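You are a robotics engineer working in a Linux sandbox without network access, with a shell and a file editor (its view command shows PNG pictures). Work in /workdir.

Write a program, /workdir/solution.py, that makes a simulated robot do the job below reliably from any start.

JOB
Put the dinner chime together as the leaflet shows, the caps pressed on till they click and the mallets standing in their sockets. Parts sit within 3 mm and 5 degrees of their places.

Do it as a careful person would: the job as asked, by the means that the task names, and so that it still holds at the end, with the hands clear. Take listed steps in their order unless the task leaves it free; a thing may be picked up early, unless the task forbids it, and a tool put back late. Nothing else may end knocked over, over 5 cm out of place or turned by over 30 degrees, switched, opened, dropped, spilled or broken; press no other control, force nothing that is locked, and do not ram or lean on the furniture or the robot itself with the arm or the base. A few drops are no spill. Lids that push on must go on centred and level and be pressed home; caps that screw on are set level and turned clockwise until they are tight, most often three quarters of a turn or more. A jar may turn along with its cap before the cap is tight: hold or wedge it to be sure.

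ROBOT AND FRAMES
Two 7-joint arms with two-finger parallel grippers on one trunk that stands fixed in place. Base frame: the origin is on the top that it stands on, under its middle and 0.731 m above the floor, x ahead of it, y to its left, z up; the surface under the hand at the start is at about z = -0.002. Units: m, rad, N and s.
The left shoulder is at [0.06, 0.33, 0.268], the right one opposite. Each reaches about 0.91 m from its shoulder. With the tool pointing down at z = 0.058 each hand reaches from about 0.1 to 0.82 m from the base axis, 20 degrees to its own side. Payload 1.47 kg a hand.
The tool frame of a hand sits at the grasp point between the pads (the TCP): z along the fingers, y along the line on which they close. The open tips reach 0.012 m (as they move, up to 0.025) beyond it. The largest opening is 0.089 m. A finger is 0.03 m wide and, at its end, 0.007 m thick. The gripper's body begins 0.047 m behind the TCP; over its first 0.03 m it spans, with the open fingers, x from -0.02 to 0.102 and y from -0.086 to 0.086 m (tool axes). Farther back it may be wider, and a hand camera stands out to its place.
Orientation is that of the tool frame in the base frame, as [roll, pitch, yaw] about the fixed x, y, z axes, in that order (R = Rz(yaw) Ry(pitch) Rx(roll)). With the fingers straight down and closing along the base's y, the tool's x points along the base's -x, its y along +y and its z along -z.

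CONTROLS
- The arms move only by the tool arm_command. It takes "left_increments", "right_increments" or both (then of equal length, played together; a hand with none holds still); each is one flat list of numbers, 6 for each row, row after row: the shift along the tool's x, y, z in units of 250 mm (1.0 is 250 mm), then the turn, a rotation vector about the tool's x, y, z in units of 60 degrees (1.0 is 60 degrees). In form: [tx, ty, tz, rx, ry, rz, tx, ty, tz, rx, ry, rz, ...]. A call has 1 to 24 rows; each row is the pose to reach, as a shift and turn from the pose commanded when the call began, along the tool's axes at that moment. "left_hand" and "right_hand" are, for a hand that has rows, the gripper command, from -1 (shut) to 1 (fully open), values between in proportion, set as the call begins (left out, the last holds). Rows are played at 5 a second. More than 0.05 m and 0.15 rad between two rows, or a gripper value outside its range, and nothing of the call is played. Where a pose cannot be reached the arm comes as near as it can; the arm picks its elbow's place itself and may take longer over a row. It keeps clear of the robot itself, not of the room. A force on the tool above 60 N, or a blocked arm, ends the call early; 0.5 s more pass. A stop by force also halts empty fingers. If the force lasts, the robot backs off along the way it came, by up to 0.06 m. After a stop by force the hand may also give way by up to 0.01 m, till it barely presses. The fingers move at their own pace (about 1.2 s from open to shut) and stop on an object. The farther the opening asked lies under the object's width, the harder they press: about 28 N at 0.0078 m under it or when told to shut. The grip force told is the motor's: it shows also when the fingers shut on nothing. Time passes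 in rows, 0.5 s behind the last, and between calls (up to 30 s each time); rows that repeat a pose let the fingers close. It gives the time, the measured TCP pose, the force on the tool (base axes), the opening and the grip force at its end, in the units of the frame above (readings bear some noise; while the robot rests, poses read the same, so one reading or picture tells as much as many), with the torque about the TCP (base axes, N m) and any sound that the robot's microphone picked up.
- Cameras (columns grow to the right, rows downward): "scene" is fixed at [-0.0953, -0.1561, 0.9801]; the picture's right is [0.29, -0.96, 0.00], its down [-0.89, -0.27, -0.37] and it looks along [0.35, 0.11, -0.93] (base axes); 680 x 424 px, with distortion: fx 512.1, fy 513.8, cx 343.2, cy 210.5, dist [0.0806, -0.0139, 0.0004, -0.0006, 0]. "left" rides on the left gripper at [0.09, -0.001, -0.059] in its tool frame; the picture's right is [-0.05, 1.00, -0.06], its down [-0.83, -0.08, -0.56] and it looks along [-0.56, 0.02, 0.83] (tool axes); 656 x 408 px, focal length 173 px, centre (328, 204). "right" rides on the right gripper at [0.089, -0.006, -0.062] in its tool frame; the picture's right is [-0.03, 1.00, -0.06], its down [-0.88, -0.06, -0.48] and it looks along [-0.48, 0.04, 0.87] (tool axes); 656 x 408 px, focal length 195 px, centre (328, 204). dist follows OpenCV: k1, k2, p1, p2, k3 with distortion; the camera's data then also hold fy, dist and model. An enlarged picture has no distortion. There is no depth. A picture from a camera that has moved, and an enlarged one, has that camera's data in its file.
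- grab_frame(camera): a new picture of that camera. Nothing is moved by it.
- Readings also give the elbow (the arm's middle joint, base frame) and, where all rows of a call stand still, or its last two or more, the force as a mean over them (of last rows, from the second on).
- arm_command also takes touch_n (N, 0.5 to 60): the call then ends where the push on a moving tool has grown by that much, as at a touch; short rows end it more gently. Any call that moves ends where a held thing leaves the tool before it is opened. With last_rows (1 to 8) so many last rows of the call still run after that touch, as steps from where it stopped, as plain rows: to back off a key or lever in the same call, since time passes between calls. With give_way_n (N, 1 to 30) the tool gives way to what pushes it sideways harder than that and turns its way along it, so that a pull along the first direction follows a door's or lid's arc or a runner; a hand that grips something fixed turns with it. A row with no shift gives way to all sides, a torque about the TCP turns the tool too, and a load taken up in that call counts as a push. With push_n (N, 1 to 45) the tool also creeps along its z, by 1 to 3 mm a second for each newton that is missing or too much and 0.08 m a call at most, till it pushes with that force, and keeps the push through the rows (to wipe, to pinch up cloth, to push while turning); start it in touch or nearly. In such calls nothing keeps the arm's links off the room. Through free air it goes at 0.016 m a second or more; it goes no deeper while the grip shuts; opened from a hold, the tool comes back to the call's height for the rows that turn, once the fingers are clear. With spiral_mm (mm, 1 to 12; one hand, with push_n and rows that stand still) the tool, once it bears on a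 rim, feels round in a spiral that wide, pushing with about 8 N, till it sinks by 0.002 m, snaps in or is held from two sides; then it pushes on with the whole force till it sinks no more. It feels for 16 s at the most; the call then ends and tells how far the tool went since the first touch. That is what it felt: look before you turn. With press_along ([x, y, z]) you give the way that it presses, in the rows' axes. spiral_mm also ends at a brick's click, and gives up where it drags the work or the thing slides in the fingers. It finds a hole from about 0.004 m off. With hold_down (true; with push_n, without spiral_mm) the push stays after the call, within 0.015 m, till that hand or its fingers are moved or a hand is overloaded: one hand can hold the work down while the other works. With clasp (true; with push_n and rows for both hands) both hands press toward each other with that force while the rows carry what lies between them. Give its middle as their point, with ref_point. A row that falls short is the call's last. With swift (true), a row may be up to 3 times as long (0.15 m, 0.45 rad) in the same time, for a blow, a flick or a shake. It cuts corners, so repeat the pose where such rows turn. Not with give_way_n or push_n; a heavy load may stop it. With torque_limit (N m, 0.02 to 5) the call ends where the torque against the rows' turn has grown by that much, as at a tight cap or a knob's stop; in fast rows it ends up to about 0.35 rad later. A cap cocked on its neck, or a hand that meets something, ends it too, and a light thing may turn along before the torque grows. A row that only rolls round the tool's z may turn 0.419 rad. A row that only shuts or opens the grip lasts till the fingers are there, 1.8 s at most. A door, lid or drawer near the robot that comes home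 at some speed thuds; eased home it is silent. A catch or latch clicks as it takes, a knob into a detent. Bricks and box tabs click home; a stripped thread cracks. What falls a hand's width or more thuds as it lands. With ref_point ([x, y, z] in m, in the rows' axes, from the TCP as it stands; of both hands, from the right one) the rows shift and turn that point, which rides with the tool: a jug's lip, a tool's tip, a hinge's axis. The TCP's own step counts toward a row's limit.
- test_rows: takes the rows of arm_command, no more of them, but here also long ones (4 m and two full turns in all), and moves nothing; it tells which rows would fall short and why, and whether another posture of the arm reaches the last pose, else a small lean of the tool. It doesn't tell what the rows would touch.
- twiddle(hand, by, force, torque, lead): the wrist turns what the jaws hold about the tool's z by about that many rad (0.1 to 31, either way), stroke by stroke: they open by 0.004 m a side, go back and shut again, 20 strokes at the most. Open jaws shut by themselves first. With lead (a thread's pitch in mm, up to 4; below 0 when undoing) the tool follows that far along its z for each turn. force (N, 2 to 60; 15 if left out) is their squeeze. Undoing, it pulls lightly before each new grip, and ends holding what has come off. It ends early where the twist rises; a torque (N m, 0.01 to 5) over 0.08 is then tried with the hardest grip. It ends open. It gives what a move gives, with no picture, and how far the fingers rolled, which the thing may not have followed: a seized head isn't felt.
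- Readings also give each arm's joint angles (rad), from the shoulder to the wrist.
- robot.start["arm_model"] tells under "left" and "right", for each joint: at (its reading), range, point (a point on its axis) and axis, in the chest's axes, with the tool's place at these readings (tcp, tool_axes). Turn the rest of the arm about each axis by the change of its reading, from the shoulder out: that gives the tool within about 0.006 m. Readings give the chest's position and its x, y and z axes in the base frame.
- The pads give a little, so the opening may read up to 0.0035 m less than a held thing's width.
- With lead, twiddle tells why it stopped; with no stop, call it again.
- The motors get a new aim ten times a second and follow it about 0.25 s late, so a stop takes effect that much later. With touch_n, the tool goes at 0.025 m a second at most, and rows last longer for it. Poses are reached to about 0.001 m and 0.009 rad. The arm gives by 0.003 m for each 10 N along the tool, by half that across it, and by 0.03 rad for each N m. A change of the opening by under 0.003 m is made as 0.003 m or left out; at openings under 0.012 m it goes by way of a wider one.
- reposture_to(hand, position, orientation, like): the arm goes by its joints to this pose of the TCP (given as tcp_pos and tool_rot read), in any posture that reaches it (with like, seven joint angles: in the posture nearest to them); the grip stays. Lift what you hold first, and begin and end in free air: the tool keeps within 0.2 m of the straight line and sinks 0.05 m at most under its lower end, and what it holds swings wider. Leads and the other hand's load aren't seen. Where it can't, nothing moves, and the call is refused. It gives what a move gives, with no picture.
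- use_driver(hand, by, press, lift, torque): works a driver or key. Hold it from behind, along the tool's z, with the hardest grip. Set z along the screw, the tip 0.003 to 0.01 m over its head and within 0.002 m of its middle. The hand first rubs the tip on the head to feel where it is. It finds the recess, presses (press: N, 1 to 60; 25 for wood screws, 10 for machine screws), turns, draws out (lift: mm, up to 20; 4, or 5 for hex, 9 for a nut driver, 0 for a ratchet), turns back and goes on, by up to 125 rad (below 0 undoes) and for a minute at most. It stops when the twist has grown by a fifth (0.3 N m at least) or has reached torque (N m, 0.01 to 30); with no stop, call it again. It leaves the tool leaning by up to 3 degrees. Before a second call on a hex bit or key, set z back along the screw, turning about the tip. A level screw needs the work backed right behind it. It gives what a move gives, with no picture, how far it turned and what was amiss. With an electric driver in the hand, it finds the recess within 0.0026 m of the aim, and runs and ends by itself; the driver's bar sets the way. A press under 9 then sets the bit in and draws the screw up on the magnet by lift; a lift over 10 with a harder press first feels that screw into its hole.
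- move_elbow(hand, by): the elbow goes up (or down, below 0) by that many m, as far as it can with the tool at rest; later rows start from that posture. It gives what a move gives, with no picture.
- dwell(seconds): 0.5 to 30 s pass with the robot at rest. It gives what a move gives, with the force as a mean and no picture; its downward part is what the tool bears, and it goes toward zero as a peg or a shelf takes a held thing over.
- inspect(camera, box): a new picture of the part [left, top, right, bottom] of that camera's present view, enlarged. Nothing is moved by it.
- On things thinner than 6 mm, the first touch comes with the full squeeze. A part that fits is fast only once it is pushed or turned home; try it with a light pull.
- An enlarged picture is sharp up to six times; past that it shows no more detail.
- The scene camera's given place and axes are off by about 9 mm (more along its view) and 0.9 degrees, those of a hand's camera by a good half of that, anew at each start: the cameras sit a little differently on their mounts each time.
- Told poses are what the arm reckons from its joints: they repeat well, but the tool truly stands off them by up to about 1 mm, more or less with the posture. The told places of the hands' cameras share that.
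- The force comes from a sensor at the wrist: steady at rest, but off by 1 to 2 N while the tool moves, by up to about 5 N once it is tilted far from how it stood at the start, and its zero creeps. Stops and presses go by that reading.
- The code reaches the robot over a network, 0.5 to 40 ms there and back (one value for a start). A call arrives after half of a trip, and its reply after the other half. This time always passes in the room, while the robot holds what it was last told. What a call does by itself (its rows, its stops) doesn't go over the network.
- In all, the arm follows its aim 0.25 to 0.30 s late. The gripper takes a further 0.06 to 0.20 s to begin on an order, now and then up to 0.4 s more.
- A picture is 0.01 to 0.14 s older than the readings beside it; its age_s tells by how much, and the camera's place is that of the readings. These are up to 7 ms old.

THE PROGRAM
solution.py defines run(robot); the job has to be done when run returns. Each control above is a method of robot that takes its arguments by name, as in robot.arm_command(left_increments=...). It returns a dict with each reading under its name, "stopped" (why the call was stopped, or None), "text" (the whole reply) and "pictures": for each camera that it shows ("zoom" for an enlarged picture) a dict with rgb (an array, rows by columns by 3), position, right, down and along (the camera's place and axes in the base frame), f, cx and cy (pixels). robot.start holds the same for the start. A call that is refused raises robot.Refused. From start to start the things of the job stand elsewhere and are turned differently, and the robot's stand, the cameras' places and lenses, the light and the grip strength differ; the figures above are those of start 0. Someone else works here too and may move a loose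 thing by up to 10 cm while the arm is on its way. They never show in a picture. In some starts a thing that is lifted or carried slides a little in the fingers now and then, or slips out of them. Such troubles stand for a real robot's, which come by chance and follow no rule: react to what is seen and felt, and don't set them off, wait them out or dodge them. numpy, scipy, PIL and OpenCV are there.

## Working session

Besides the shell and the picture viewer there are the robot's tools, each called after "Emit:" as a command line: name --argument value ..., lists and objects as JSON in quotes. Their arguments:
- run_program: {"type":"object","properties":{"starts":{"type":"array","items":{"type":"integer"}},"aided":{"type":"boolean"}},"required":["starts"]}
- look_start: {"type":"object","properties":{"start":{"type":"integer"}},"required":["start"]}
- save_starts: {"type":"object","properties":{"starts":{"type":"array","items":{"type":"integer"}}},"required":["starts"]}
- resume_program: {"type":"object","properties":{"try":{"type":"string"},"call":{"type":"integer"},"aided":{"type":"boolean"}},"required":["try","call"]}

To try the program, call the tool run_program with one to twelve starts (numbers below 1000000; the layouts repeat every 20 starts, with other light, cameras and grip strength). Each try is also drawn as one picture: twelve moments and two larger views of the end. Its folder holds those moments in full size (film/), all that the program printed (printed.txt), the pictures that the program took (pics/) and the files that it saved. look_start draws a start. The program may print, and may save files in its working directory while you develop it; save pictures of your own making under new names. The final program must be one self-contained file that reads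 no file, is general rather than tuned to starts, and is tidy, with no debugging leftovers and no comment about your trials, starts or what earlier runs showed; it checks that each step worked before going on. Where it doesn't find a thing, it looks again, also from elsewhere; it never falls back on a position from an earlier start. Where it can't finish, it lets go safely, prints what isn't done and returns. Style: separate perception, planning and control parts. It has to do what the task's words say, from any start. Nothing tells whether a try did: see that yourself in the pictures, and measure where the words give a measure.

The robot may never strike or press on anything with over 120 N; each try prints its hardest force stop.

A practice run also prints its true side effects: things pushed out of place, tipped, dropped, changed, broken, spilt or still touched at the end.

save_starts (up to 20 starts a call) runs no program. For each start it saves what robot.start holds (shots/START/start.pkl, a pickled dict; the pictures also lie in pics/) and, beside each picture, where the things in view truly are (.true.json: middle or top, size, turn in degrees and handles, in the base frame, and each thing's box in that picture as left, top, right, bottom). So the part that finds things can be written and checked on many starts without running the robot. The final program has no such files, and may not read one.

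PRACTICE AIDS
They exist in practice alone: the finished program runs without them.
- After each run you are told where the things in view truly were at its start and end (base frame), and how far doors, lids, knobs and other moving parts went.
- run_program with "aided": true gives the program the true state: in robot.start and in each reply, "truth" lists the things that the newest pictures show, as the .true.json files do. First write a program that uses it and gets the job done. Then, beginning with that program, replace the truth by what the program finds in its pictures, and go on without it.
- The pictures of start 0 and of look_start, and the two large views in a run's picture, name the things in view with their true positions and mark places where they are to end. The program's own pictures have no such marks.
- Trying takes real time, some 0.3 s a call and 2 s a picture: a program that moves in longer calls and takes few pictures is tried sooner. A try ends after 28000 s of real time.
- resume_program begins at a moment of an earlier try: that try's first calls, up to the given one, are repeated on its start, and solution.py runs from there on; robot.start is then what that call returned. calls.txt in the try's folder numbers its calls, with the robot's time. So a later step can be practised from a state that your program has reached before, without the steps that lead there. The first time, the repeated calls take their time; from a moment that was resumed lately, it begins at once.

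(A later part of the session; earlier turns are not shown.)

```bash
cd /workdir/dev && cat src/00_head.py && wc -l src/*.py && sed -n 1,330p src/10_perception.py
```

```text
"""Puts the dinner chime together: four tone bars, four caps and two mallets.

The file has four parts: the shapes of the kit and the hand, perception (pictures
to poses), planning (poses to tool paths) and control (moves, checks, retries).
Units are m, rad and N; places are in the base frame unless said otherwise.
"""
from contextlib import suppress
from copy import copy
from dataclasses import dataclass, replace
from functools import cache, partial
from itertools import permutations, product

import cv2
import numpy as np
from scipy.ndimage import gaussian_filter1d
from scipy.sparse.csgraph import connected_components
from scipy.spatial import cKDTree
from scipy.spatial.transform import Rotation

MM = 0.001
DEG = np.pi / 180
EX, EY, UP = np.eye(3)
NO_POINTS = np.zeros((0, 3))


# =============================================================================
# Shapes
# =============================================================================

def unit(v):
    return v / np.maximum(np.linalg.norm(v, axis=-1, keepdims=True), 1e-12)


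def turn(vector):
    """The rotation matrix of a rotation vector."""
    return Rotation.from_rotvec(vector).as_matrix()


def turn_of(matrix):
    """The rotation vector of a rotation matrix."""
    return Rotation.from_matrix(matrix).as_rotvec()


def swing(a, b):
    """The least rotation that takes the unit vector a to b."""
    axis = np.cross(a, b)
    if np.linalg.norm(axis) < 1e-9:
        axis = np.cross(a, EX if abs(a[0]) < 0.9 else EY)
    return turn(unit(axis) * np.arccos(np.clip(a @ b, -1, 1)))


def bearing(v):
    """The angle of a vector about the vertical."""
    return np.arctan2(v[..., 1], v[..., 0])


def wrapped(angle):
    return (angle + np.pi) % (2 * np.pi) - np.pi


def distance(a, b):
    return np.linalg.norm(a - b, axis=-1)


def lattice(low, high, step):
    """Points all over the faces of a block."""
    lines = [np.linspace(a, b, int(np.ceil((b - a) / step)) + 1) for a, b in zip(low, high)]
    points = np.stack(np.meshgrid(*lines), axis=-1).reshape(-1, 3)
    return points[((points == low) | (points == high)).any(1)]


def compass(n):
    """n level unit vectors, evenly spread."""
    angles = np.arange(n) * 2 * np.pi / n
    return np.column_stack([np.cos(angles), np.sin(angles), np.zeros(n)])


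@dataclass(frozen=True, eq=False)
class Pose:
    p: np.ndarray
    R: np.ndarray

    def outer(self, points):
        """Points of this frame, told in the frame that it stands in."""
        return self.p + np.asarray(points) @ self.R.T

    def inner(self, points):
        return (np.asarray(points) - self.p) @ self.R

    def carrying(self, other):
        """A pose or part of this frame, told in the frame that it stands in."""
        return replace(other, p=self.outer(other.p), R=self.R @ other.R)

    def seeing(self, other):
        return replace(other, p=self.inner(other.p), R=self.R.T @ other.R)

    def shifted(self, by):
        return replace(self, p=self.p + by)


@dataclass(frozen=True, eq=False)
class Part(Pose):
    """A part of the kit. Its drawing is stretched by `wide` in x and y, by `tall` in z.

    `match` tells how well the pictures bear its pose out. A bar that has fallen may stand `on_edge`, its y up.
    A part that is `due` is taken before the others of its kind.
    """
    kind: str = ''
    wide: float = 1.0
    tall: float = 1.0
    match: float = 0.0
    on_edge: bool = False
    due: bool = False

    @property
    def stretch(self):
        return np.array([self.wide, self.wide, self.tall]) * MM

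    def at(self, drawing_points):
        """Where points of the part's drawing are."""
        return self.outer(np.asarray(drawing_points) * self.stretch)

    @property
    def mark(self):
        """The point by which the part is spotted: a bar's spot, a cap's middle, a mallet's head."""
        return self.at((0, 0, HEAD_Z if self.kind == 'mallet' else 0))

    @property
    def girth(self):
        """Its width where the fingers take it."""
        if self.on_edge:
            return BAR_THICK * self.tall * MM
        return {'cap': 2 * CAP[0][1], 'mallet': 2 * SHAFT[-1][1]}.get(self.kind, BAR_WIDTH) * self.wide * MM

    @property
    def skin(self):
        return self.at(drawing_skin(self.kind))


# The drawings are in mm. Box: origin in the middle of its top, y toward the tall pins.
BOX_HALF = (118, 85)
BOX_HEIGHT = 44
FELT_TOP, SHORT_PIN_TOP, TALL_PIN_TOP = 6, 15, 25
SOCKETS, SOCKET_DEPTH = ((100, 60, 2), (100, -20, 2)), 32
# Bars, in the leaflet's order: origin in the middle of the spot that faces up, x along them.
# Their holes fit only the pair of pins that stands at their slot's x.
BAR_LENGTH = {'red': 190, 'yellow': 168, 'green': 150, 'blue': 134}
SLOT_X = {'red': -90, 'yellow': -38, 'green': 14, 'blue': 66}
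HOLE_X = {colour: 0.276 * length for colour, length in BAR_LENGTH.items()}
BAR_WIDTH, BAR_THICK = 30, 8
BAR_HALF = {colour: (length / 2, BAR_WIDTH / 2) for colour, length in BAR_LENGTH.items()}
# Turned parts, as (z, radius). Cap: origin in its middle, open toward -z.
# Mallet: origin at the end of its shaft.
CAP = ((-7.5, 8), (5, 8), (7.5, 6))
SHAFT = ((0, 2.8), (1.5, 4), (136, 4))
HEAD = ((136, 5.8), (140, 11.8), (152, 12), (157, 10.5), (160, 5.7))
HEAD_Z = 148
PIN_END = ((TALL_PIN_TOP - 9, 2.5), (TALL_PIN_TOP - 2, 2.5), (TALL_PIN_TOP, 1.3))
LEAFLET_WIDTH = 440


@dataclass(frozen=True)
class Seat:
    """Where a part's origin ends in the box's drawing, how far above that it first meets the box,
    and within what height of it the part has surely gone in."""
    name: str
    kind: str
    place: tuple
    entry: float
    slack: float

    def part(self, box, spin=0.0):
        return Part(box.at(self.place), box.R @ turn(UP * (np.pi / 2 + spin)), self.kind, box.wide, box.tall)


BAR_SEATS = [Seat(f'the {colour} bar', colour, (x, 0, FELT_TOP + BAR_THICK), TALL_PIN_TOP - FELT_TOP, 4.5)
             for colour, x in SLOT_X.items()]
CAP_SEATS = [Seat(f'the cap of the {colour} bar', 'cap', (x, HOLE_X[colour], 23.6), 9, 3.6)
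             for colour, x in SLOT_X.items()]
MALLET_SEATS = [Seat(f'the {which} mallet', 'mallet', (x, y, z - SOCKET_DEPTH), SOCKET_DEPTH, 10)
                for which, (x, y, z) in zip(('first', 'second'), SOCKETS)]
SEATS = BAR_SEATS + CAP_SEATS + MALLET_SEATS


def over_box(box, point, inset=0):
    """Whether a point lies over or under the box's top, and so many mm within its edges."""
    return bool((abs(box.inner(point) / box.stretch)[:2] < np.subtract(BOX_HALF, inset)).all())


@cache
def drawing_skin(kind):
    """Points close together all over a part's drawing; of the box, over what faces up."""
    def block(low, high):
        return lattice(low, high, 1.2)

    def turned(profile):
        z, radius = np.transpose([(profile[0][0], 0), *profile, (profile[-1][0], 0)])
        way = np.append(0, np.cumsum(np.hypot(np.diff(z), np.diff(radius))))
        return np.concatenate([compass(48) * np.interp(s, way, radius) + UP * np.interp(s, way, z)
                               for s in np.arange(0, way[-1], 1.2)])

    if kind == 'box':
        x, y = np.add(BOX_HALF, 4)
        pins = [turned(((FELT_TOP, 10), (FELT_TOP, 2.5), (top, 2.5))) + (SLOT_X[colour], sign * HOLE_X[colour], 0)
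                for colour, (sign, top) in product(SLOT_X, ((-1, SHORT_PIN_TOP), (1, TALL_PIN_TOP)))]
        return np.concatenate([block((-x, -y, 0), (x, y, 0))] + pins)
    if kind in BAR_LENGTH:
        x, y = BAR_HALF[kind]
        return block((-x, -y, -BAR_THICK), (x, y, 0))
    return turned(CAP if kind == 'cap' else SHAFT + HEAD)


MAX_OPENING = 0.089
PAD_HALF = 0.015
# Behind the fingers, in the tool frame: the camera, its stalk, the motor and the wrist.
WRIST_BLOCKS = np.array([((0.075, -0.026, -0.095), (0.120, 0.022, -0.050)),
                         ((0.020, -0.015, -0.150), (0.115, 0.015, -0.090)),
                         ((-0.038, -0.055, -0.150), (0.038, 0.055, -0.078)),
                         ((-0.057, -0.036, -0.150), (0.057, 0.036, -0.078)),
                         ((-0.050, -0.050, -0.290), (0.050, 0.050, -0.150))])


def finger_reach(width):
    """How far the finger tips stand beyond the TCP at this opening."""
    return np.sqrt(0.055 ** 2 - (width / 2 - 0.009) ** 2) - 0.030


def hand_blocks(width):
    """The hand as blocks (low corner, high corner) in the tool frame, finger ends first."""
    tip, gap = finger_reach(width), width / 2
    finger = [((-0.015, gap, tip - 0.038), (0.015, gap + 0.007, tip)),
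              ((-0.007, gap + 0.005, tip - 0.052), (0.007, gap + 0.014, tip - 0.007)),
              ((-0.015, gap, -0.047), (0.015, gap + 0.018, tip - 0.038)),
              ((-0.015, gap, -0.062), (0.015, gap + 0.046, tip - 0.056))]
    blocks = []
    for low, high in finger:
        blocks += [(low, high), ((low[0], -high[1], low[2]), (high[0], -low[1], high[2]))]
    return np.array(blocks + [((-0.021, -0.053, -0.080), (0.021, 0.053, -0.047))])


   240 src/00_head.py
   638 src/10_perception.py
    94 src/20_obstacles.py
   510 src/30_planning.py
   742 src/40_control.py
    87 src/90_debug.py
  2311 total
# =============================================================================
# Perception: cameras
# =============================================================================

WORK_AREA = ((0.0, -0.66), (0.66, 0.66))


def camera_pose(picture):
    u, _, vt = np.linalg.svd(np.column_stack([picture[k] for k in ('right', 'down', 'along')]))
    return Pose(np.array(picture['position'], float), u @ vt)


class Camera:
    """A hand's camera: its mount as told, the error of that, and its white balance."""

    def __init__(self, picture, tool):
        self.told_mount = tool.seeing(camera_pose(picture))
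        self.f = picture['f']
        self.size = np.array(picture['rgb'].shape[1::-1])
        self.error = np.zeros(6)
        self.white = np.ones(3, np.float32)

    def corrected(self, told):
        return told.carrying(Pose(self.error[:3], turn(self.error[3:])))

    @property
    def mount(self):
        return self.corrected(self.told_mount)

    def window(self, tool, points):
        """The box of the picture that holds these points, for enlarging."""
        q = self.mount.inner(tool.inner(points))
        uv = np.clip(self.size / 2 + self.f * q[:, :2] / np.maximum(q[:, 2:], 0.01), 0, self.size)
        share = np.clip((np.ptp(uv, axis=0) / self.size).max(), 1 / 6, 1)
        half = share * self.size / 2
        middle = np.clip((uv.min(0) + uv.max(0)) / 2, half, self.size - half)
        return [int(round(x)) for x in np.r_[middle - half, middle + half]]

    def balance(self, view):
        """Takes the commonest tint of the work top for white."""
        colours, seen = view.sample(view.rgb.astype(np.float32), level_grid(*WORK_AREA, 0, 0.005))
        colours = colours[seen] + 1
        colours = colours[(colours.min(1) > np.median(colours.min(1))) & (colours.max(1) < 250)]
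        if len(colours) > 100:
            self.white = np.median(colours / colours.mean(1, keepdims=True), axis=0)


def tint(name, colours):
    """How strongly these colours show the named material; higher is more so."""
    r, g, b = np.moveaxis(colours, -1, 0)
    total = r + g + b + 25
    if name == 'dark':
        return -0.2 * np.log(colours.max(-1) + 12) - 0.6 * np.ptp(colours, axis=-1) / total
    if name == 'light':
        return 0.1 * np.log(total)
    if name == 'grey':
        return -np.ptp(colours, axis=-1) / total
    return {'red': lambda: r - np.maximum(g, b), 'yellow': lambda: np.minimum(r, g) - b,
            'green': lambda: g - np.maximum(r, b), 'blue': lambda: b - np.maximum(r, g),
            'warm': lambda: r - b}[name]() / total


class View:
    """A picture of a hand's camera, with what is needed to measure in it."""

    def __init__(self, picture, camera, tool, width):
        self.rgb, self.camera, self.tool, self.width = picture['rgb'], camera, tool, width
        self.told = camera_pose(picture)
        self.f = picture['f']
        self.centre = np.array([picture['cx'], picture['cy']]) - 0.5
        self.refresh()

    def refresh(self):
        """Takes over the camera's present calibration."""
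        self.eye = self.camera.corrected(self.told)
        self.image = cv2.GaussianBlur(self.rgb.astype(np.float32), (0, 0), 0.7) / self.camera.white
        self.open = np.ones(self.rgb.shape[:2], np.uint8)
        for low, high in hand_blocks(self.width):
            self.cover(self.tool.outer(list(product(*zip(low - 0.7 * MM, high + 0.7 * MM)))))

    def cover(self, points):
        """Marks as hidden what lies behind the convex hull of these points."""
        points = points[self.eye.inner(points)[:, 2] > 0.005]
        if len(points) > 2:
            cv2.fillConvexPoly(self.open, cv2.convexHull(self.project(points).round().astype(np.int32)), 0)

    def without(self, parts):
        """This view, with what lies behind these parts marked as hidden."""
        view = copy(self)
        view.open = self.open.copy()
        for part in parts:
            for piece in np.array_split(part.skin[::5], 4 if part.kind == 'mallet' else 1):
                view.cover(piece + 1 * MM * unit(piece - piece.mean(0)))
        return view

    def project(self, points):
        q = self.eye.inner(points)
        return self.centre + self.f * q[..., :2] / np.maximum(q[..., 2:], 1e-3)

    def pixels_per_metre(self, point):
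        return self.f / max(self.eye.inner(point)[2], 0.03)

    def shows_detail(self, point):
        return self.pixels_per_metre(point) > 3 / MM

    def shows(self, points):
        """Which of these points are in plain sight."""
        u, v = self.project(points).round().astype(int).T
        inside = (u >= 0) & (u < self.open.shape[1]) & (v >= 0) & (v < self.open.shape[0])
        inside[inside] = self.open[v[inside], u[inside]] > 0
        return inside

    def read(self, image, uv):
        """The image's values at a grid of pixels, and whether these are in plain sight."""
        uv = np.clip(uv, -1e4, 1e4).astype(np.float32)
        return (cv2.remap(image, uv, None, cv2.INTER_LINEAR, borderMode=cv2.BORDER_REPLICATE),
                cv2.remap(self.open, uv, None, cv2.INTER_NEAREST) > 0)

    def sample(self, image, points):
        return self.read(image, self.project(points))

    def tint_at(self, name, points):
        """The named tint at a grid of points; NaN where they are hidden."""
        colours, seen = self.sample(self.image, points)
        return np.where(seen, tint(name, colours), np.nan)

    def tinted(self, name, centre, radius, least):
        """Whether most of a level ring shows at least so much of the named tint."""
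        return np.mean(self.tint_at(name, centre + radius * compass(12)[None]) > least) > 0.7


def level_grid(low, high, z, step):
    x, y = np.meshgrid(np.arange(low[0], high[0], step), np.arange(low[1], high[1], step))
    return np.stack([x, y, np.full_like(x, z)], axis=-1)


# =============================================================================
# Perception: fitting a part's outline to the edges in pictures
# =============================================================================
# An outline is a list of strokes: (drawing points, points just ahead of them on
# the stroke, a point inside, the tints of which one is stronger inside, if any is known).

def circle_stroke(centre, radius, tints, n=32):
    rim = compass(n) * radius
    return centre + rim, centre + rim @ turn(0.02 * UP).T, np.array(centre, float), tints


def edge_stroke(centre, outward, along, tints=()):
    """An edge of a rectangular face: its middle is `outward` of the face's centre, its ends `along` from there."""
    points = centre + outward + np.linspace(-0.9, 0.9, max(8, int(np.linalg.norm(along) / 4)))[:, None] * along
    return points, points + 0.2 * unit(along), np.array(centre, float), tints


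def face_strokes(part, view, centre, half, tints, overhang=0.02):
    """The edges of a level face of a part's drawing behind which its sides are hidden."""
    eye, spans = part.inner(view.eye.p) / part.stretch - centre, np.diag([*half, 0])
    return [edge_stroke(centre, sign * spans[axis], spans[1 - axis], tints) for axis, sign in product((0, 1), (1, -1))
            if half[axis] - sign * eye[axis] > overhang * abs(eye[2])]


def trimmed(stroke, keep):
    """A list that holds the stroke with only some of its points, or nothing if none is kept."""
    points, ahead, inside, tints = stroke
    return [(points[keep], ahead[keep], inside, tints)] if keep.any() else []


def turned_points(profile, n=48):
    return np.concatenate([compass(n) * radius + z * UP for z, radius in profile])


def silhouette_stroke(part, view, profile, tints, n, foot=(0, 0, 0)):
    """The silhouette of a convex turned shape, whose axis stands at `foot` in the part's drawing."""
    points = turned_points(profile) + foot
    uv = view.project(part.at(points))
    hull = cv2.convexHull(uv.astype(np.float32), returnPoints=False).ravel()
    hull = np.append(hull, hull[0])
    way = np.append(0, np.cumsum(np.linalg.norm(np.diff(points[hull], axis=0), axis=1) ** 0.8))
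    marks = np.arange(n) / n * way[-1]
    here, ahead = (np.column_stack([np.interp(m, way, c) for c in points[hull].T])
                   for m in (marks, marks + 0.05))
    return here, ahead, points.mean(0), tints


def box_strokes(box, view, covered=(), with_bars=False):
    """The box's strokes while the slots `covered` bear their bars, which have some play there."""
    strokes = [circle_stroke(socket, 10, ['yellow', 'light']) for socket in SOCKETS]
    for colour, x in SLOT_X.items():
        if colour not in covered:
            strokes.append(circle_stroke((x, 0, 0), 10.8, ['grey']))
            continue
        if with_bars:
            spot = (x, 0, FELT_TOP + BAR_THICK)
            strokes += [circle_stroke(spot, 9, [])] + face_strokes(box, view, spot, BAR_HALF[colour][::-1], [])
        pin = np.array([x, HOLE_X[colour], 0])
        if view.shows_detail(box.at(pin)):
            end = silhouette_stroke(box, view, PIN_END, [], 50, pin)
            strokes += trimmed(end, end[0][:, 2] > PIN_END[0][0] + 0.5)
            strokes.append(circle_stroke(pin + TALL_PIN_TOP * UP, PIN_END[-1][1], [], 16))
    eye = box.inner(view.eye.p) / box.stretch
    for stroke in face_strokes(box, view, (0, 0, 0), BOX_HALF, ['red'], overhang=0.15):
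        free = np.ones(len(stroke[0]), bool)
        for colour, z in product(covered, (FELT_TOP, FELT_TOP + BAR_THICK)):
            sighted = stroke[0] + (eye - stroke[0]) * z / eye[2] - SLOT_X[colour] * EX
            free &= (abs(sighted[:, :2]) > np.add(BAR_HALF[colour][::-1], 3.5)).any(1)
        strokes += trimmed(stroke, free)
    return strokes


def mallet_strokes(mallet, view):
    """The silhouettes of head and shaft, but for where the one crosses the other."""
    def beside(stroke, profile):
        hull = cv2.convexHull(view.project(mallet.at(turned_points(profile))).astype(np.float32))
        return np.array([cv2.pointPolygonTest(hull, uv, True) < -2 for uv in view.project(mallet.at(stroke[0]))])

    head = silhouette_stroke(mallet, view, HEAD, ['red'], 60)
    shaft = silhouette_stroke(mallet, view, SHAFT, ['yellow', 'green'], 140)
    return trimmed(head, beside(head, SHAFT)) + trimmed(shaft, beside(shaft, HEAD))


def cap_strokes(cap, view):
    z, radius = CAP[-1 if cap.inner(view.eye.p)[2] > 0 else 0]
    end_face = [circle_stroke((0, 0, z), radius, [], 24)] * int(view.shows_detail(cap.p))
    return [silhouette_stroke(cap, view, CAP, ['dark', 'grey'], 80)] + end_face


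def bar_strokes(bar, view):
    x, y = BAR_HALF[bar.kind]
    if not bar.on_edge:
        holes = [circle_stroke((sign * HOLE_X[bar.kind], 0, 0), 3.3, [], 24) for sign in (1, -1)]
        return [circle_stroke((0, 0, 0), 9, [])] + holes + face_strokes(bar, view, (0, 0, 0), (x, y), [])
    top = [edge_stroke((0, y, -BAR_THICK / 2), sign * a, b)
           for sign, (a, b) in product((1, -1), permutations((x * EX, BAR_THICK / 2 * UP)))]
    facing = unit(bar.inner(view.eye.p))[2]
    side = (0, 0, -BAR_THICK * (facing < 0))
    return [circle_stroke(side, 9, [bar.kind]), edge_stroke(side, -y * EY, x * EX)] * int(abs(facing) > 0.25) + top


def outline(part, view):
    """A part's strokes in this view, the one by which it is spotted first."""
    return {'box': box_strokes, 'cap': cap_strokes, 'mallet': mallet_strokes}.get(part.kind, bar_strokes)(part, view)


def fitting_step(tints, inner, outer):
    """From 0 to 1, how well a step between these colours suits a stroke with these tints."""
    if not tints:
        return 1
    return np.clip(np.max([tint(name, inner) - tint(name, outer) for name in tints], axis=0) / 0.04, 0, 1)


def aligned(part, views, shifts=((0, 0, 0),), turns=((0, 0, 0),), pivot=None, strokes=None):
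    """The part after that one of these shifts, and of these turns about a pivot, which puts
    most of its outline (or of so many of its strokes) on edges. Its `match` tells how much."""
    pivot = part.mark if pivot is None else pivot
    shifts, turns = np.asarray(shifts), turn(turns)
    scores = []
    for view in views:
        score, count = 0, 0
        apart = max(1.2, 0.9 * MM * view.pixels_per_metre(pivot))
        for points, ahead, inside, tints in outline(part, view)[:strokes]:
            here, onward, middle = (view.project((part.at(np.atleast_2d(some)) - pivot) @ turns.transpose(0, 2, 1)
                                                 + pivot + shifts[:, None, None]) for some in (points, ahead, inside))
            uv, normal = (a.reshape(-1, len(points), 2) for a in (here, outward(here, onward, middle)))
            (inner, seen), (outer, _) = (view.read(view.image, uv + k * apart * normal) for k in (-1, 1))
            contrast = distance(inner, outer) / (np.linalg.norm(inner + outer, axis=-1) / 2 + 20)
            score += (np.tanh(contrast / 0.15) * fitting_step(tints, inner, outer) * seen).sum(1)
            count += len(points)
        scores.append(score / count)
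    best = np.sum(scores, axis=0).argmax()
    move = Pose(pivot + shifts[best // len(turns)], turns[best % len(turns)])
    return replace(move.carrying(part.shifted(-pivot)), match=float(np.sort(scores, axis=0)[-2:, best][0]))


def outward(uv, ahead, inside):
    """A stroke's outward normals in the picture."""
    normal = unit(ahead - uv)[..., ::-1] * (1, -1)
    return np.where(np.sum(normal * (uv - inside), axis=-1, keepdims=True) < 0, -normal, normal)


def trace_edges(part, view, strokes, reach):
    """Seeks an edge within `reach` across each point of the strokes.

    Gives, for the points in plain sight, the drawing points, the edges' pixels, the
    outward normals in the picture and whether an edge was found.
    """
    span = max(2.5, reach * view.pixels_per_metre(part.mark))
    offsets = np.arange(-np.ceil(span) - 3, np.ceil(span) + 3.1, 0.5)
    traced = []
    for points, ahead, inside, tints in strokes:
        uv, onward, middle = (view.project(part.at(some)) for some in (points, ahead, inside))
        along, normal = unit(onward - uv), outward(uv, onward, middle)
        grid = uv[:, None] + normal[:, None] * offsets[:, None]
        colours = np.mean([view.read(view.image, grid + k * along[:, None])[0] for k in (-1, 0, 1)], axis=0)
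        seen = view.read(view.image, grid)[1]
        slope = np.linalg.norm(gaussian_filter1d(colours, 1.5, axis=1, order=1), axis=2)
        strength = slope / (np.linalg.norm(colours.mean(1), axis=1)[:, None] + 20)
        merit = strength * np.exp(-0.5 * (offsets / span) ** 2)
        merit *= fitting_step(tints, np.roll(colours, 5, axis=1), np.roll(colours, -5, axis=1))
        merit *= (strength >= np.roll(strength, 1, axis=1)) & (strength > np.roll(strength, -1, axis=1))
        merit *= (abs(offsets) <= span) & np.roll(seen, 4, axis=1) & np.roll(seen, -4, axis=1)
        rows, best = np.arange(len(uv)), np.clip(merit.argmax(1), 1, len(offsets) - 2)
        before, peak, after = (strength[rows, best + k] for k in (-1, 0, 1))
        offset = offsets[best] + 0.25 * (after - before) / np.maximum(2 * peak - before - after, 1e-9)
        found = merit[rows, best] > 0.006
        plain = seen[:, abs(offsets) <= 2].all(1)
        edge = uv + normal * np.where(found, offset, 0)[:, None]
        traced.append((points[plain], edge[plain], normal[plain], found[plain]))
    return [np.concatenate(column) for column in zip(*traced)]


def fit(part, views, doubt, reaches=(3 * MM, 1.5 * MM, 0.8 * MM), strokes_of=outline, frame=None,
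        cameras=(), hints=None, spare=0, play=0.15 * MM):
    """Moves a part till its outline lies on the edges in the views.

    `doubt` tells how far off it may be: three shifts and three turns in `frame` (the base's
    axes at its origin, if none is given), then its two stretches. Each view may be off a
    little by itself. The errors of `cameras` are fitted too. `hints` tell where each view
    shows the part to begin with. The result's `match` is the share of the outline in sight
    that lies on an edge, within twice `play`, in all but the `spare` worst views.
    """
    frame = frame or Pose(part.p, np.eye(3))
    local = frame.seeing(part)
    spread = list(doubt) + ([4 * MM] * 3 + [0.6 * DEG] * 3) * len(cameras)
    n = len(spread)
    for view in views:
        scale = view.pixels_per_metre(part.mark) * MM
        spread += [0.25 * scale, 0.25 * scale, max(0.4, 0.1 * scale)]
    spread = np.maximum(spread, 1e-7)
    x = np.concatenate([np.zeros(8), *(camera.error for camera in cameras), np.zeros(3 * len(views))])

    def posed(x):
```

```bash
cd /workdir/dev && sed -n 331,900p src/10_perception.py
```

```text
        for camera, error in zip(cameras, x[8:n].reshape(-1, 6)):
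            camera.error = error.copy()
        for view in views if cameras else ():
            view.eye = view.camera.corrected(view.told)
        moved = frame.carrying(Pose(x[:3], turn(x[3:6])).carrying(local))
        return replace(moved, wide=part.wide + x[6], tall=part.tall + x[7])

    def misses(x):
        now = posed(x)
        return np.concatenate([np.sum((view.project(now.at(points)) + own[:2] - edge) * normal, axis=1) + own[2]
                               for view, (points, edge, normal, _), own
                               in zip(views, traces, x[n:].reshape(-1, 3))])

    for k, reach in enumerate(reaches):
        guesses = hints if hints and k == 0 else [posed(x)] * len(views)
        traces = [trace_edges(guess, view, strokes_of(guess, view), reach)
                  for guess, view in zip(guesses, views)]
        found = np.concatenate([trace[3] for trace in traces])
        if found.sum() < 12:
            return replace(part, match=0.0)
        fine = np.concatenate([np.full(len(trace[3]), max(0.6, play * view.pixels_per_metre(part.mark)))
                               for trace, view in zip(traces, views)])
        for _ in range(5):
            miss = misses(x)
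            tolerance = np.maximum(fine, 1.5 * np.median(abs(miss[found])))
            weight = found / (1 + (miss / tolerance) ** 2) / fine ** 2
            slopes = np.column_stack([(misses(x + 0.01 * step) - miss) / 0.01 for step in np.diag(spread)])
            normal_matrix = slopes.T @ (slopes * weight[:, None]) + np.eye(len(x))
            x = x - spread * np.linalg.solve(normal_matrix, slopes.T @ (weight * miss) + x / spread)
    hits = np.split(found & (abs(misses(x)) < 2 * fine), np.cumsum([len(trace[3]) for trace in traces[:-1]]))
    hits.sort(key=lambda some: some.sum() / (len(some) + 20))
    return replace(posed(x), match=float(np.mean([some.sum() / max(len(some), 30) for some in hits[spare:]])))


# =============================================================================
# Perception: finding the parts
# =============================================================================

NEAR_SHIFTS = level_grid((-8 * MM, -8 * MM), (8 * MM, 8 * MM), 0, 0.7 * MM).reshape(-1, 3)


def round_things(view, name, z, inner, outer, least, area=WORK_AREA, gaps=1, hidden=-1):
    """Places at height z where a tint is stronger at the radius `inner` than at `outer`, all round but for
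    `gaps` of twelve directions; the clearest come first. Out of sight, it is taken to be stronger by `hidden`."""
    step = 1.25 * MM
    grid = level_grid(*area, z, step)
    colours, seen = view.sample(view.image, grid)
    level = tint(name, cv2.GaussianBlur(colours, (0, 0), 0.9))

    def ring(image, radius):
        return np.array([np.roll(image, np.round(-d[1::-1] * radius / step).astype(int), (0, 1))
                         for d in compass(12)])

    contrast = np.where(ring(seen, outer), ring(level, inner) - ring(level, outer), hidden).astype(np.float32)
    worst = np.partition(contrast, gaps, axis=0)[gaps]
    score = cv2.GaussianBlur(np.maximum(worst, 0) * seen, (0, 0), 1.2)
    rows, columns = np.nonzero((score == cv2.dilate(score, np.ones((11, 11)))) & (score > least))
    order = np.argsort(-score[rows, columns])
    return grid[rows[order], columns[order]]


def find_box(view, like=None, covered=()):
    """The chime box, known by its two brass sockets and its row of sound holes or bars."""
    z = like.p[2] if like else BOX_HEIGHT * MM - 0.004
    rings = round_things(view, 'yellow', z + 2 * MM, 7.5 * MM, 14 * MM, 0.02, gaps=2)[:14]
    span = np.subtract(*SOCKETS)
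    wood = np.array([[(x, y, 0) for x in (-64, -12, 40, 104) for y in (-74, -48, 20)]])
    best = None
    for a, b in permutations(rings, 2):
        wide = np.linalg.norm(a - b) / (np.linalg.norm(span) * MM)
        if not 0.8 < wide < 1.3:
            continue
        box = Part(np.zeros(3), turn(UP * (bearing(a - b) - np.pi / 2)), 'box', wide, like.tall if like else 1.0)
        box = box.shifted(a - box.at(SOCKETS[0]))
        if np.mean(view.tint_at('red', box.at(wood)) > 0.03) < 0.5:
            continue
        doubt = (0.01, 0.01, 1 * MM, 0, 0, 0.1, 0.002 if like else 0.1, 0)
        box = fit(replace(box, wide=(like or box).wide), [view], doubt, (5 * MM, 3 * MM, 1.5 * MM),
                  partial(box_strokes, covered=covered, with_bars=True), hints=[box])
        if box.match > (best.match if best else 0.5):
            best = box
    return best


def tracked(box, covered, views, close_views=()):
    """The box where these views show it; None if they tell that it isn't about where it was."""
    all_strokes = partial(box_strokes, covered=covered, with_bars=True)
    if sum(view.shows(box.at(stroke[0])).sum() for view in views for stroke in all_strokes(box, view)) < 40:
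        return box
    rough = fit(box, views, (2 * MM, 2 * MM, 0, 0, 0, 1 * DEG, 0, 0), (3 * MM, 2 * MM, 1.2 * MM),
                all_strokes, spare=len(views) // 2, play=0.4 * MM)
    if rough.match < 0.6:
        return None
    views = [*views, *close_views]
    fine = fit(rough, views, (0.6 * MM, 0.6 * MM, 0, 0, 0, 0.2 * DEG, 0, 0), (1 * MM, 0.7 * MM, 0.5 * MM),
               partial(box_strokes, covered=covered), spare=len(views) // 2)
    return fine if fine.match > 0.6 else rough


def calibrated(cameras, views):
    """Fits these cameras' errors to views of the empty box, and gives the box; None if the views disagree."""
    hints = {view: box for view in views if (box := find_box(view))}
    if any(sum(view.camera is camera for view in hints) < 3 for camera in cameras):
        return None
    doubt = (0.02, 0.02, 0.02, 0, 0, 0.1, 0.1, 0)
    box = max(hints.values(), key=lambda box: box.match)
    box = fit(box, list(hints), doubt, (2 * MM, 2 * MM), cameras=cameras, hints=list(hints.values()))
    for view in views:
        view.refresh()
    box = fit(box, views, doubt, (4 * MM, 2 * MM, 1 * MM, 1 * MM), cameras=cameras)
    return box if box.match > 0.8 else None


def deepened(part, view, views, kit, turns=((0, 0, 0),), strokes=1):
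    """A part that one view shows, moved along the line of sight to where the others show it too."""
    ray = (part.mark - view.eye.p) / (part.mark - view.eye.p)[2]
    rises = kit.p[2] + np.arange(-BOX_HEIGHT + 4, 50) * MM * kit.tall - part.mark[2]
    return aligned(part, views, rises[:, None] * ray, turns, strokes=strokes)


def bar_at(colour, place, view, views, kit):
    """The bar whose spot a view seems to show at this place."""
    if not (view.tinted('grey', place, 12 * MM, -0.09) and view.tinted(colour, place, 4 * MM, 0.02)):
        return None
    bar = deepened(Part(place, np.eye(3), colour, kit.wide, kit.tall), view, views, kit)
    if bar.match < 0.4:
        return None
    angles = list(product(np.arange(0, 180, 1.5), np.arange(-30, 31, 6)))
    bar = aligned(bar, views, turns=Rotation.from_euler('ZY', angles, True).as_rotvec())
    bar = measured(aligned(bar, views, turns=np.arange(-42, 43, 6)[:, None] * DEG * bar.R[:, 0]), views)
    return bar if abs(bar.R[2, 1]) < np.sin(45 * DEG) else None


def bar_on_edge_at(colour, place, view, views, kit):
    """The bar, standing or leaning on a long edge, whose spot a view seems to show at this place."""
    if not view.tinted(colour, place, 2 * MM, 0.02):
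        return None
    bar = Part(place, np.eye(3), colour, kit.wide, kit.tall, on_edge=True)
    angles = product(bearing(view.eye.p - place) / DEG + np.arange(-30, 210, 1.5), range(42, 91, 12))
    bar = aligned(bar, [view], turns=Rotation.from_euler('ZX', list(angles), True).as_rotvec())
    bar = aligned(bar, [view], NEAR_SHIFTS / 2)
    if bar.match < 0.45:
        return None
    for step in (3 * DEG, 1 * DEG):
        axes = np.array([bar.R[:, 0], unit(np.cross(bar.R[:, 0], view.eye.p - bar.p)), UP])
        turns = list(product(range(-4, 5, 2), (-1, 0, 1), (-0.3, 0, 0.3))) @ axes * step
        bar = deepened(bar, view, views, kit, turns, None)
    bar = measured(bar, views)
    top = bar.at([[(x, BAR_WIDTH / 2, -BAR_THICK / 2) for x in range(-60, 61, 10)]])
    return bar if sum(np.mean(other.tint_at('grey', top) > -0.07) > 0.7 for other in views) > 1 else None


def mallet_at(place, view, views, kit):
    """The mallet whose red head a view seems to show at this place, on a pale wooden shaft."""
    ways = compass(360)
    shafts = place + ways[:, None] * np.linspace(20, HEAD_Z - 20, 40)[:, None] * MM * kit.tall
    aside = np.cross(UP, ways)[:, None] * 8 * MM
    ridge = view.tint_at('yellow', shafts) - np.maximum(view.tint_at('yellow', shafts + aside),
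                                                        view.tint_at('yellow', shafts - aside))
    score = gaussian_filter1d(np.clip(np.nan_to_num(ridge) / 0.06, 0, 1).mean(1), 1, mode='wrap')
    if score.max() < 0.3 or not view.tinted('red', place, 7 * MM, 0.08):
        return None
    mallet = Part(place, swing(UP, -ways[score.argmax()]), 'mallet', kit.wide, kit.tall)
    mallet = aligned(mallet.shifted(place - mallet.mark), [view], NEAR_SHIFTS / 2, strokes=1)
    mallet = deepened(mallet, view, views, kit)
    if mallet.match < 0.4:
        return None
    sight = unit(mallet.mark - view.eye.p)
    axes = np.array([sight, unit(np.cross(sight, mallet.R[:, 2]))])
    mallet = aligned(mallet, views, turns=list(product(np.arange(-2, 2.1, 0.5), range(-36, 37))) @ axes * DEG)
    mallet = max((measured(guess, views) for guess in (mallet, with_shaft_end(mallet, views))), key=lambda m: m.match)
    return mallet if sum(other.tinted('red', mallet.mark, 8 * MM, 0.08) for other in views) > 1 else None


def with_shaft_end(mallet, views):
    """The mallet, stretched from its head to where the wood of its shaft ends."""
    lengths = np.arange(0.12, 0.18, 0.5 * MM)
    wood = np.array([view.tint_at('yellow', (mallet.mark - lengths[:, None] * mallet.R[:, 2])[None])[0]
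                     for view in views])
    fall = -np.nan_to_num(gaussian_filter1d(wood, 2.5, order=1)).sum(0)
    if fall.max() < 0.012:
        return mallet
    length = lengths[fall.argmax()]
    return replace(mallet, p=mallet.mark - length * mallet.R[:, 2], tall=length / (HEAD_Z * MM))


def cap_at(place, view, views, kit):
    """The black cap that a view seems to show at this place. Only close views tell which way up it is."""
    def sunk(cap):
        return cap.p[2] < kit.at((0, 0, 4 if over_box(kit, cap.p) else 4 - BOX_HEIGHT))[2]

    cap = aligned(Part(place, np.eye(3), 'cap', kit.wide, kit.tall), [view], NEAR_SHIFTS, strokes=1)
    if cap.match < 0.4 or not view.tinted('grey', cap.p, 4 * MM, -0.08):
        return None
    cap = measured(deepened(cap, view, views, kit), views)
    if cap.match < 0.25 or sunk(cap):
        return None
    in_detail = view.shows_detail(cap.p)
    guesses = [replace(cap, R=cap.R * (1, -1, -1)).shifted(-2 * MM * UP)] * int(in_detail)
    if cap.match < (0.9 if in_detail else 0.8):
        ways = [unit(way + rise * UP) for rise in (0, -0.6, 0.6) for way in compass(12)]
        guesses += [replace(cap, R=swing(UP, way)) for way in ways[:None if in_detail else 6]]
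    best = max([cap] + [measured(guess, views) for guess in guesses], key=lambda c: c.match + 0.02 * (c is cap))
    return None if sunk(best) else best


def measured(part, views):
    """The whole pose of a loose part that is roughly known. Two views have to show it."""
    turns_and_stretches = {'mallet': (0.1, 0.1, 0, 0, 0.03), 'cap': (0.1, 0.1, 0, 0.005, 0.01)}
    doubt = (5 * MM,) * 3 + turns_and_stretches.get(part.kind, (0.1, 0.1, 0.1, 0.002, 0))
    if part.kind == 'cap' and not views[0].shows_detail(part.p):
        doubt = doubt[:3] + (0.1 * (1 - part.R[2, 2]),) * 2 + (0,) * 3
    return fit(part, views, doubt, (2.5 * MM, 1.5 * MM, 0.8 * MM), frame=Pose(part.mark, part.R),
               spare=len(views) - 2)


def find_parts(kind, views, kit, z, area, leads, fallen=False):
    """The parts of a kind that lie in an area, about at the height z, from so many `leads` in each view.

    With `fallen`, bars stand on their edges, and caps may lie between things that the views mark as hiding.
    """
    if kind == 'mallet':
        part_at, name, radii, least, gaps = mallet_at, 'red', (6, 18), 0.03, 3
    elif kind == 'cap':
        part_at, name, radii, least, gaps = cap_at, 'dark', (4, 14), 0.035, 3
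    elif fallen:
        part_at, name, radii, least, gaps = partial(bar_on_edge_at, kind), kind, (2, 14), 0.04, 6
    else:
        part_at, name, radii, least, gaps = partial(bar_at, kind), kind, (5, 12.5), 0.025, 1
    parts, (inner, outer) = [], np.multiply(radii, (MM, MM * kit.wide))
    for view in views:
        for place in round_things(view, name, z, inner, outer, least, area, gaps, 0.1 * fallen)[:leads]:
            sight = unit(place - view.eye.p)
            if any(np.linalg.norm(np.cross(sight, known.mark - place)) < 0.01 for known in parts):
                continue
            part = part_at(place, view, views, kit)
            if part and part.match > (0.75 if fallen else 0.78):
                parts.append(part)
            if parts and kind in BAR_LENGTH:
                return parts
    return distinct(parts)


def distinct(parts):
    """These parts, the clearest first, without those that would fill much the same space as a clearer one."""
    def overlap(a, b):
        return (distance(a.mark, b.mark) < 0.012
                or np.isfinite(cKDTree(a.skin).query(b.skin[::20], distance_upper_bound=2 * MM)[0]).mean() > 0.3)

    parts = sorted(parts, key=lambda part: -part.match)
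    return [part for k, part in enumerate(parts) if not any(overlap(part, clearer) for clearer in parts[:k])]


def still_there(part, view, others):
    """Whether a view agrees with a part's pose, as far as the other parts leave it in sight."""
    view = view.without([other for other in others if other.skin[:, 2].mean() > part.skin[:, 2].mean()])
    if sum(view.shows(part.at(stroke[0])).sum() for stroke in outline(part, view)) < 30:
        return True
    seen = fit(part, [view], (2 * MM, 2 * MM, 0, 0, 0, 2 * DEG, 0, 0))
    return seen.match > 0.55 and distance(seen.mark, part.mark) < 3.5 * MM


def held_part(part, view, pinch):
    """A part in the fingers. It may have slid down between the pads, or turned about the point `pinch`."""
    across = view.tool.R[:, 1]
    level = unit(np.cross(UP, across))
    frame = Pose(pinch, np.column_stack([level, across, np.cross(level, across)]))
    # A part's width in the picture says little about its distance, and a cap even gives in the grip.
    slide, swivel, doubt = {
        'cap': (0, 0, (0.4 * MM, 0.4 * MM, 1.2 * MM, 0.4 * DEG, 0.4 * DEG, 0.4 * DEG, 0.05, 0.05)),
        'mallet': (6, 0, (0.8 * MM, 0.3 * MM, 1.2 * MM, 0.3 * DEG, 1 * DEG, 0.3 * DEG, 0.05, 0)),
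    }.get(part.kind, (18, 20, (1.2 * MM, 0.4 * MM, 1.2 * MM, 0.4 * DEG, 2 * DEG, 0.4 * DEG, 0, 0)))

    def refined(guess):
        seen = fit(guess, [view], doubt, (2 * MM, 1.2 * MM, 0.8 * MM), frame=frame)
        return replace(seen, wide=part.wide, tall=part.tall)

    unmoved = refined(part)
    if unmoved.match > 0.85:
        return unmoved
    shifts = list(product(np.arange(-slide, slide + 1, 1.5), [0], np.arange(-8, 13))) @ frame.R.T * MM
    moved = refined(aligned(part, [view], shifts, np.arange(-swivel, swivel + 1, 2)[:, None] * DEG * across, pinch))
    return moved if moved.match > unmoved.match + 0.08 else unmoved


def landed(mallet, eye, pinch, height):
    """A held mallet whose end touches at this height, which tells how far along the line of sight it is."""
    end = eye + (mallet.p - eye) * (height - eye[2]) / (mallet.p - eye)[2]
    if distance(end, mallet.p) > 0.045:
        return mallet
    pivot = (pinch + mallet.outer(mallet.inner(pinch) * UP)) / 2
    return replace(mallet, p=end, R=swing(mallet.R[:, 2], unit(pivot - end)) @ mallet.R)


def as_seated(part, views):
    """A part as the views show it about in this pose on the box; None if they don't."""
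    def above_socket(mallet, view):
        return [rest for stroke in outline(mallet, view) for rest in trimmed(stroke, stroke[0][:, 2] > SOCKET_DEPTH)]

    if part.kind == 'mallet':
        seen = fit(part, views, (0, 0, 3 * MM, 2 * DEG, 2 * DEG, 0, 0, 0), (6 * MM, 3 * MM, 1 * MM),
                   above_socket, spare=1)
    else:
        seen = fit(part, views, (2 * MM, 2 * MM, 2 * MM, 1 * DEG, 1 * DEG, 1 * DEG, 0, 0), spare=1)
    clear = seen.match > (0.4 if part.kind == 'mallet' else 0.5)
    return seen if clear and distance(seen.p, part.p) < 3 * MM and seen.R[2, 2] > np.cos(5 * DEG) else None
```

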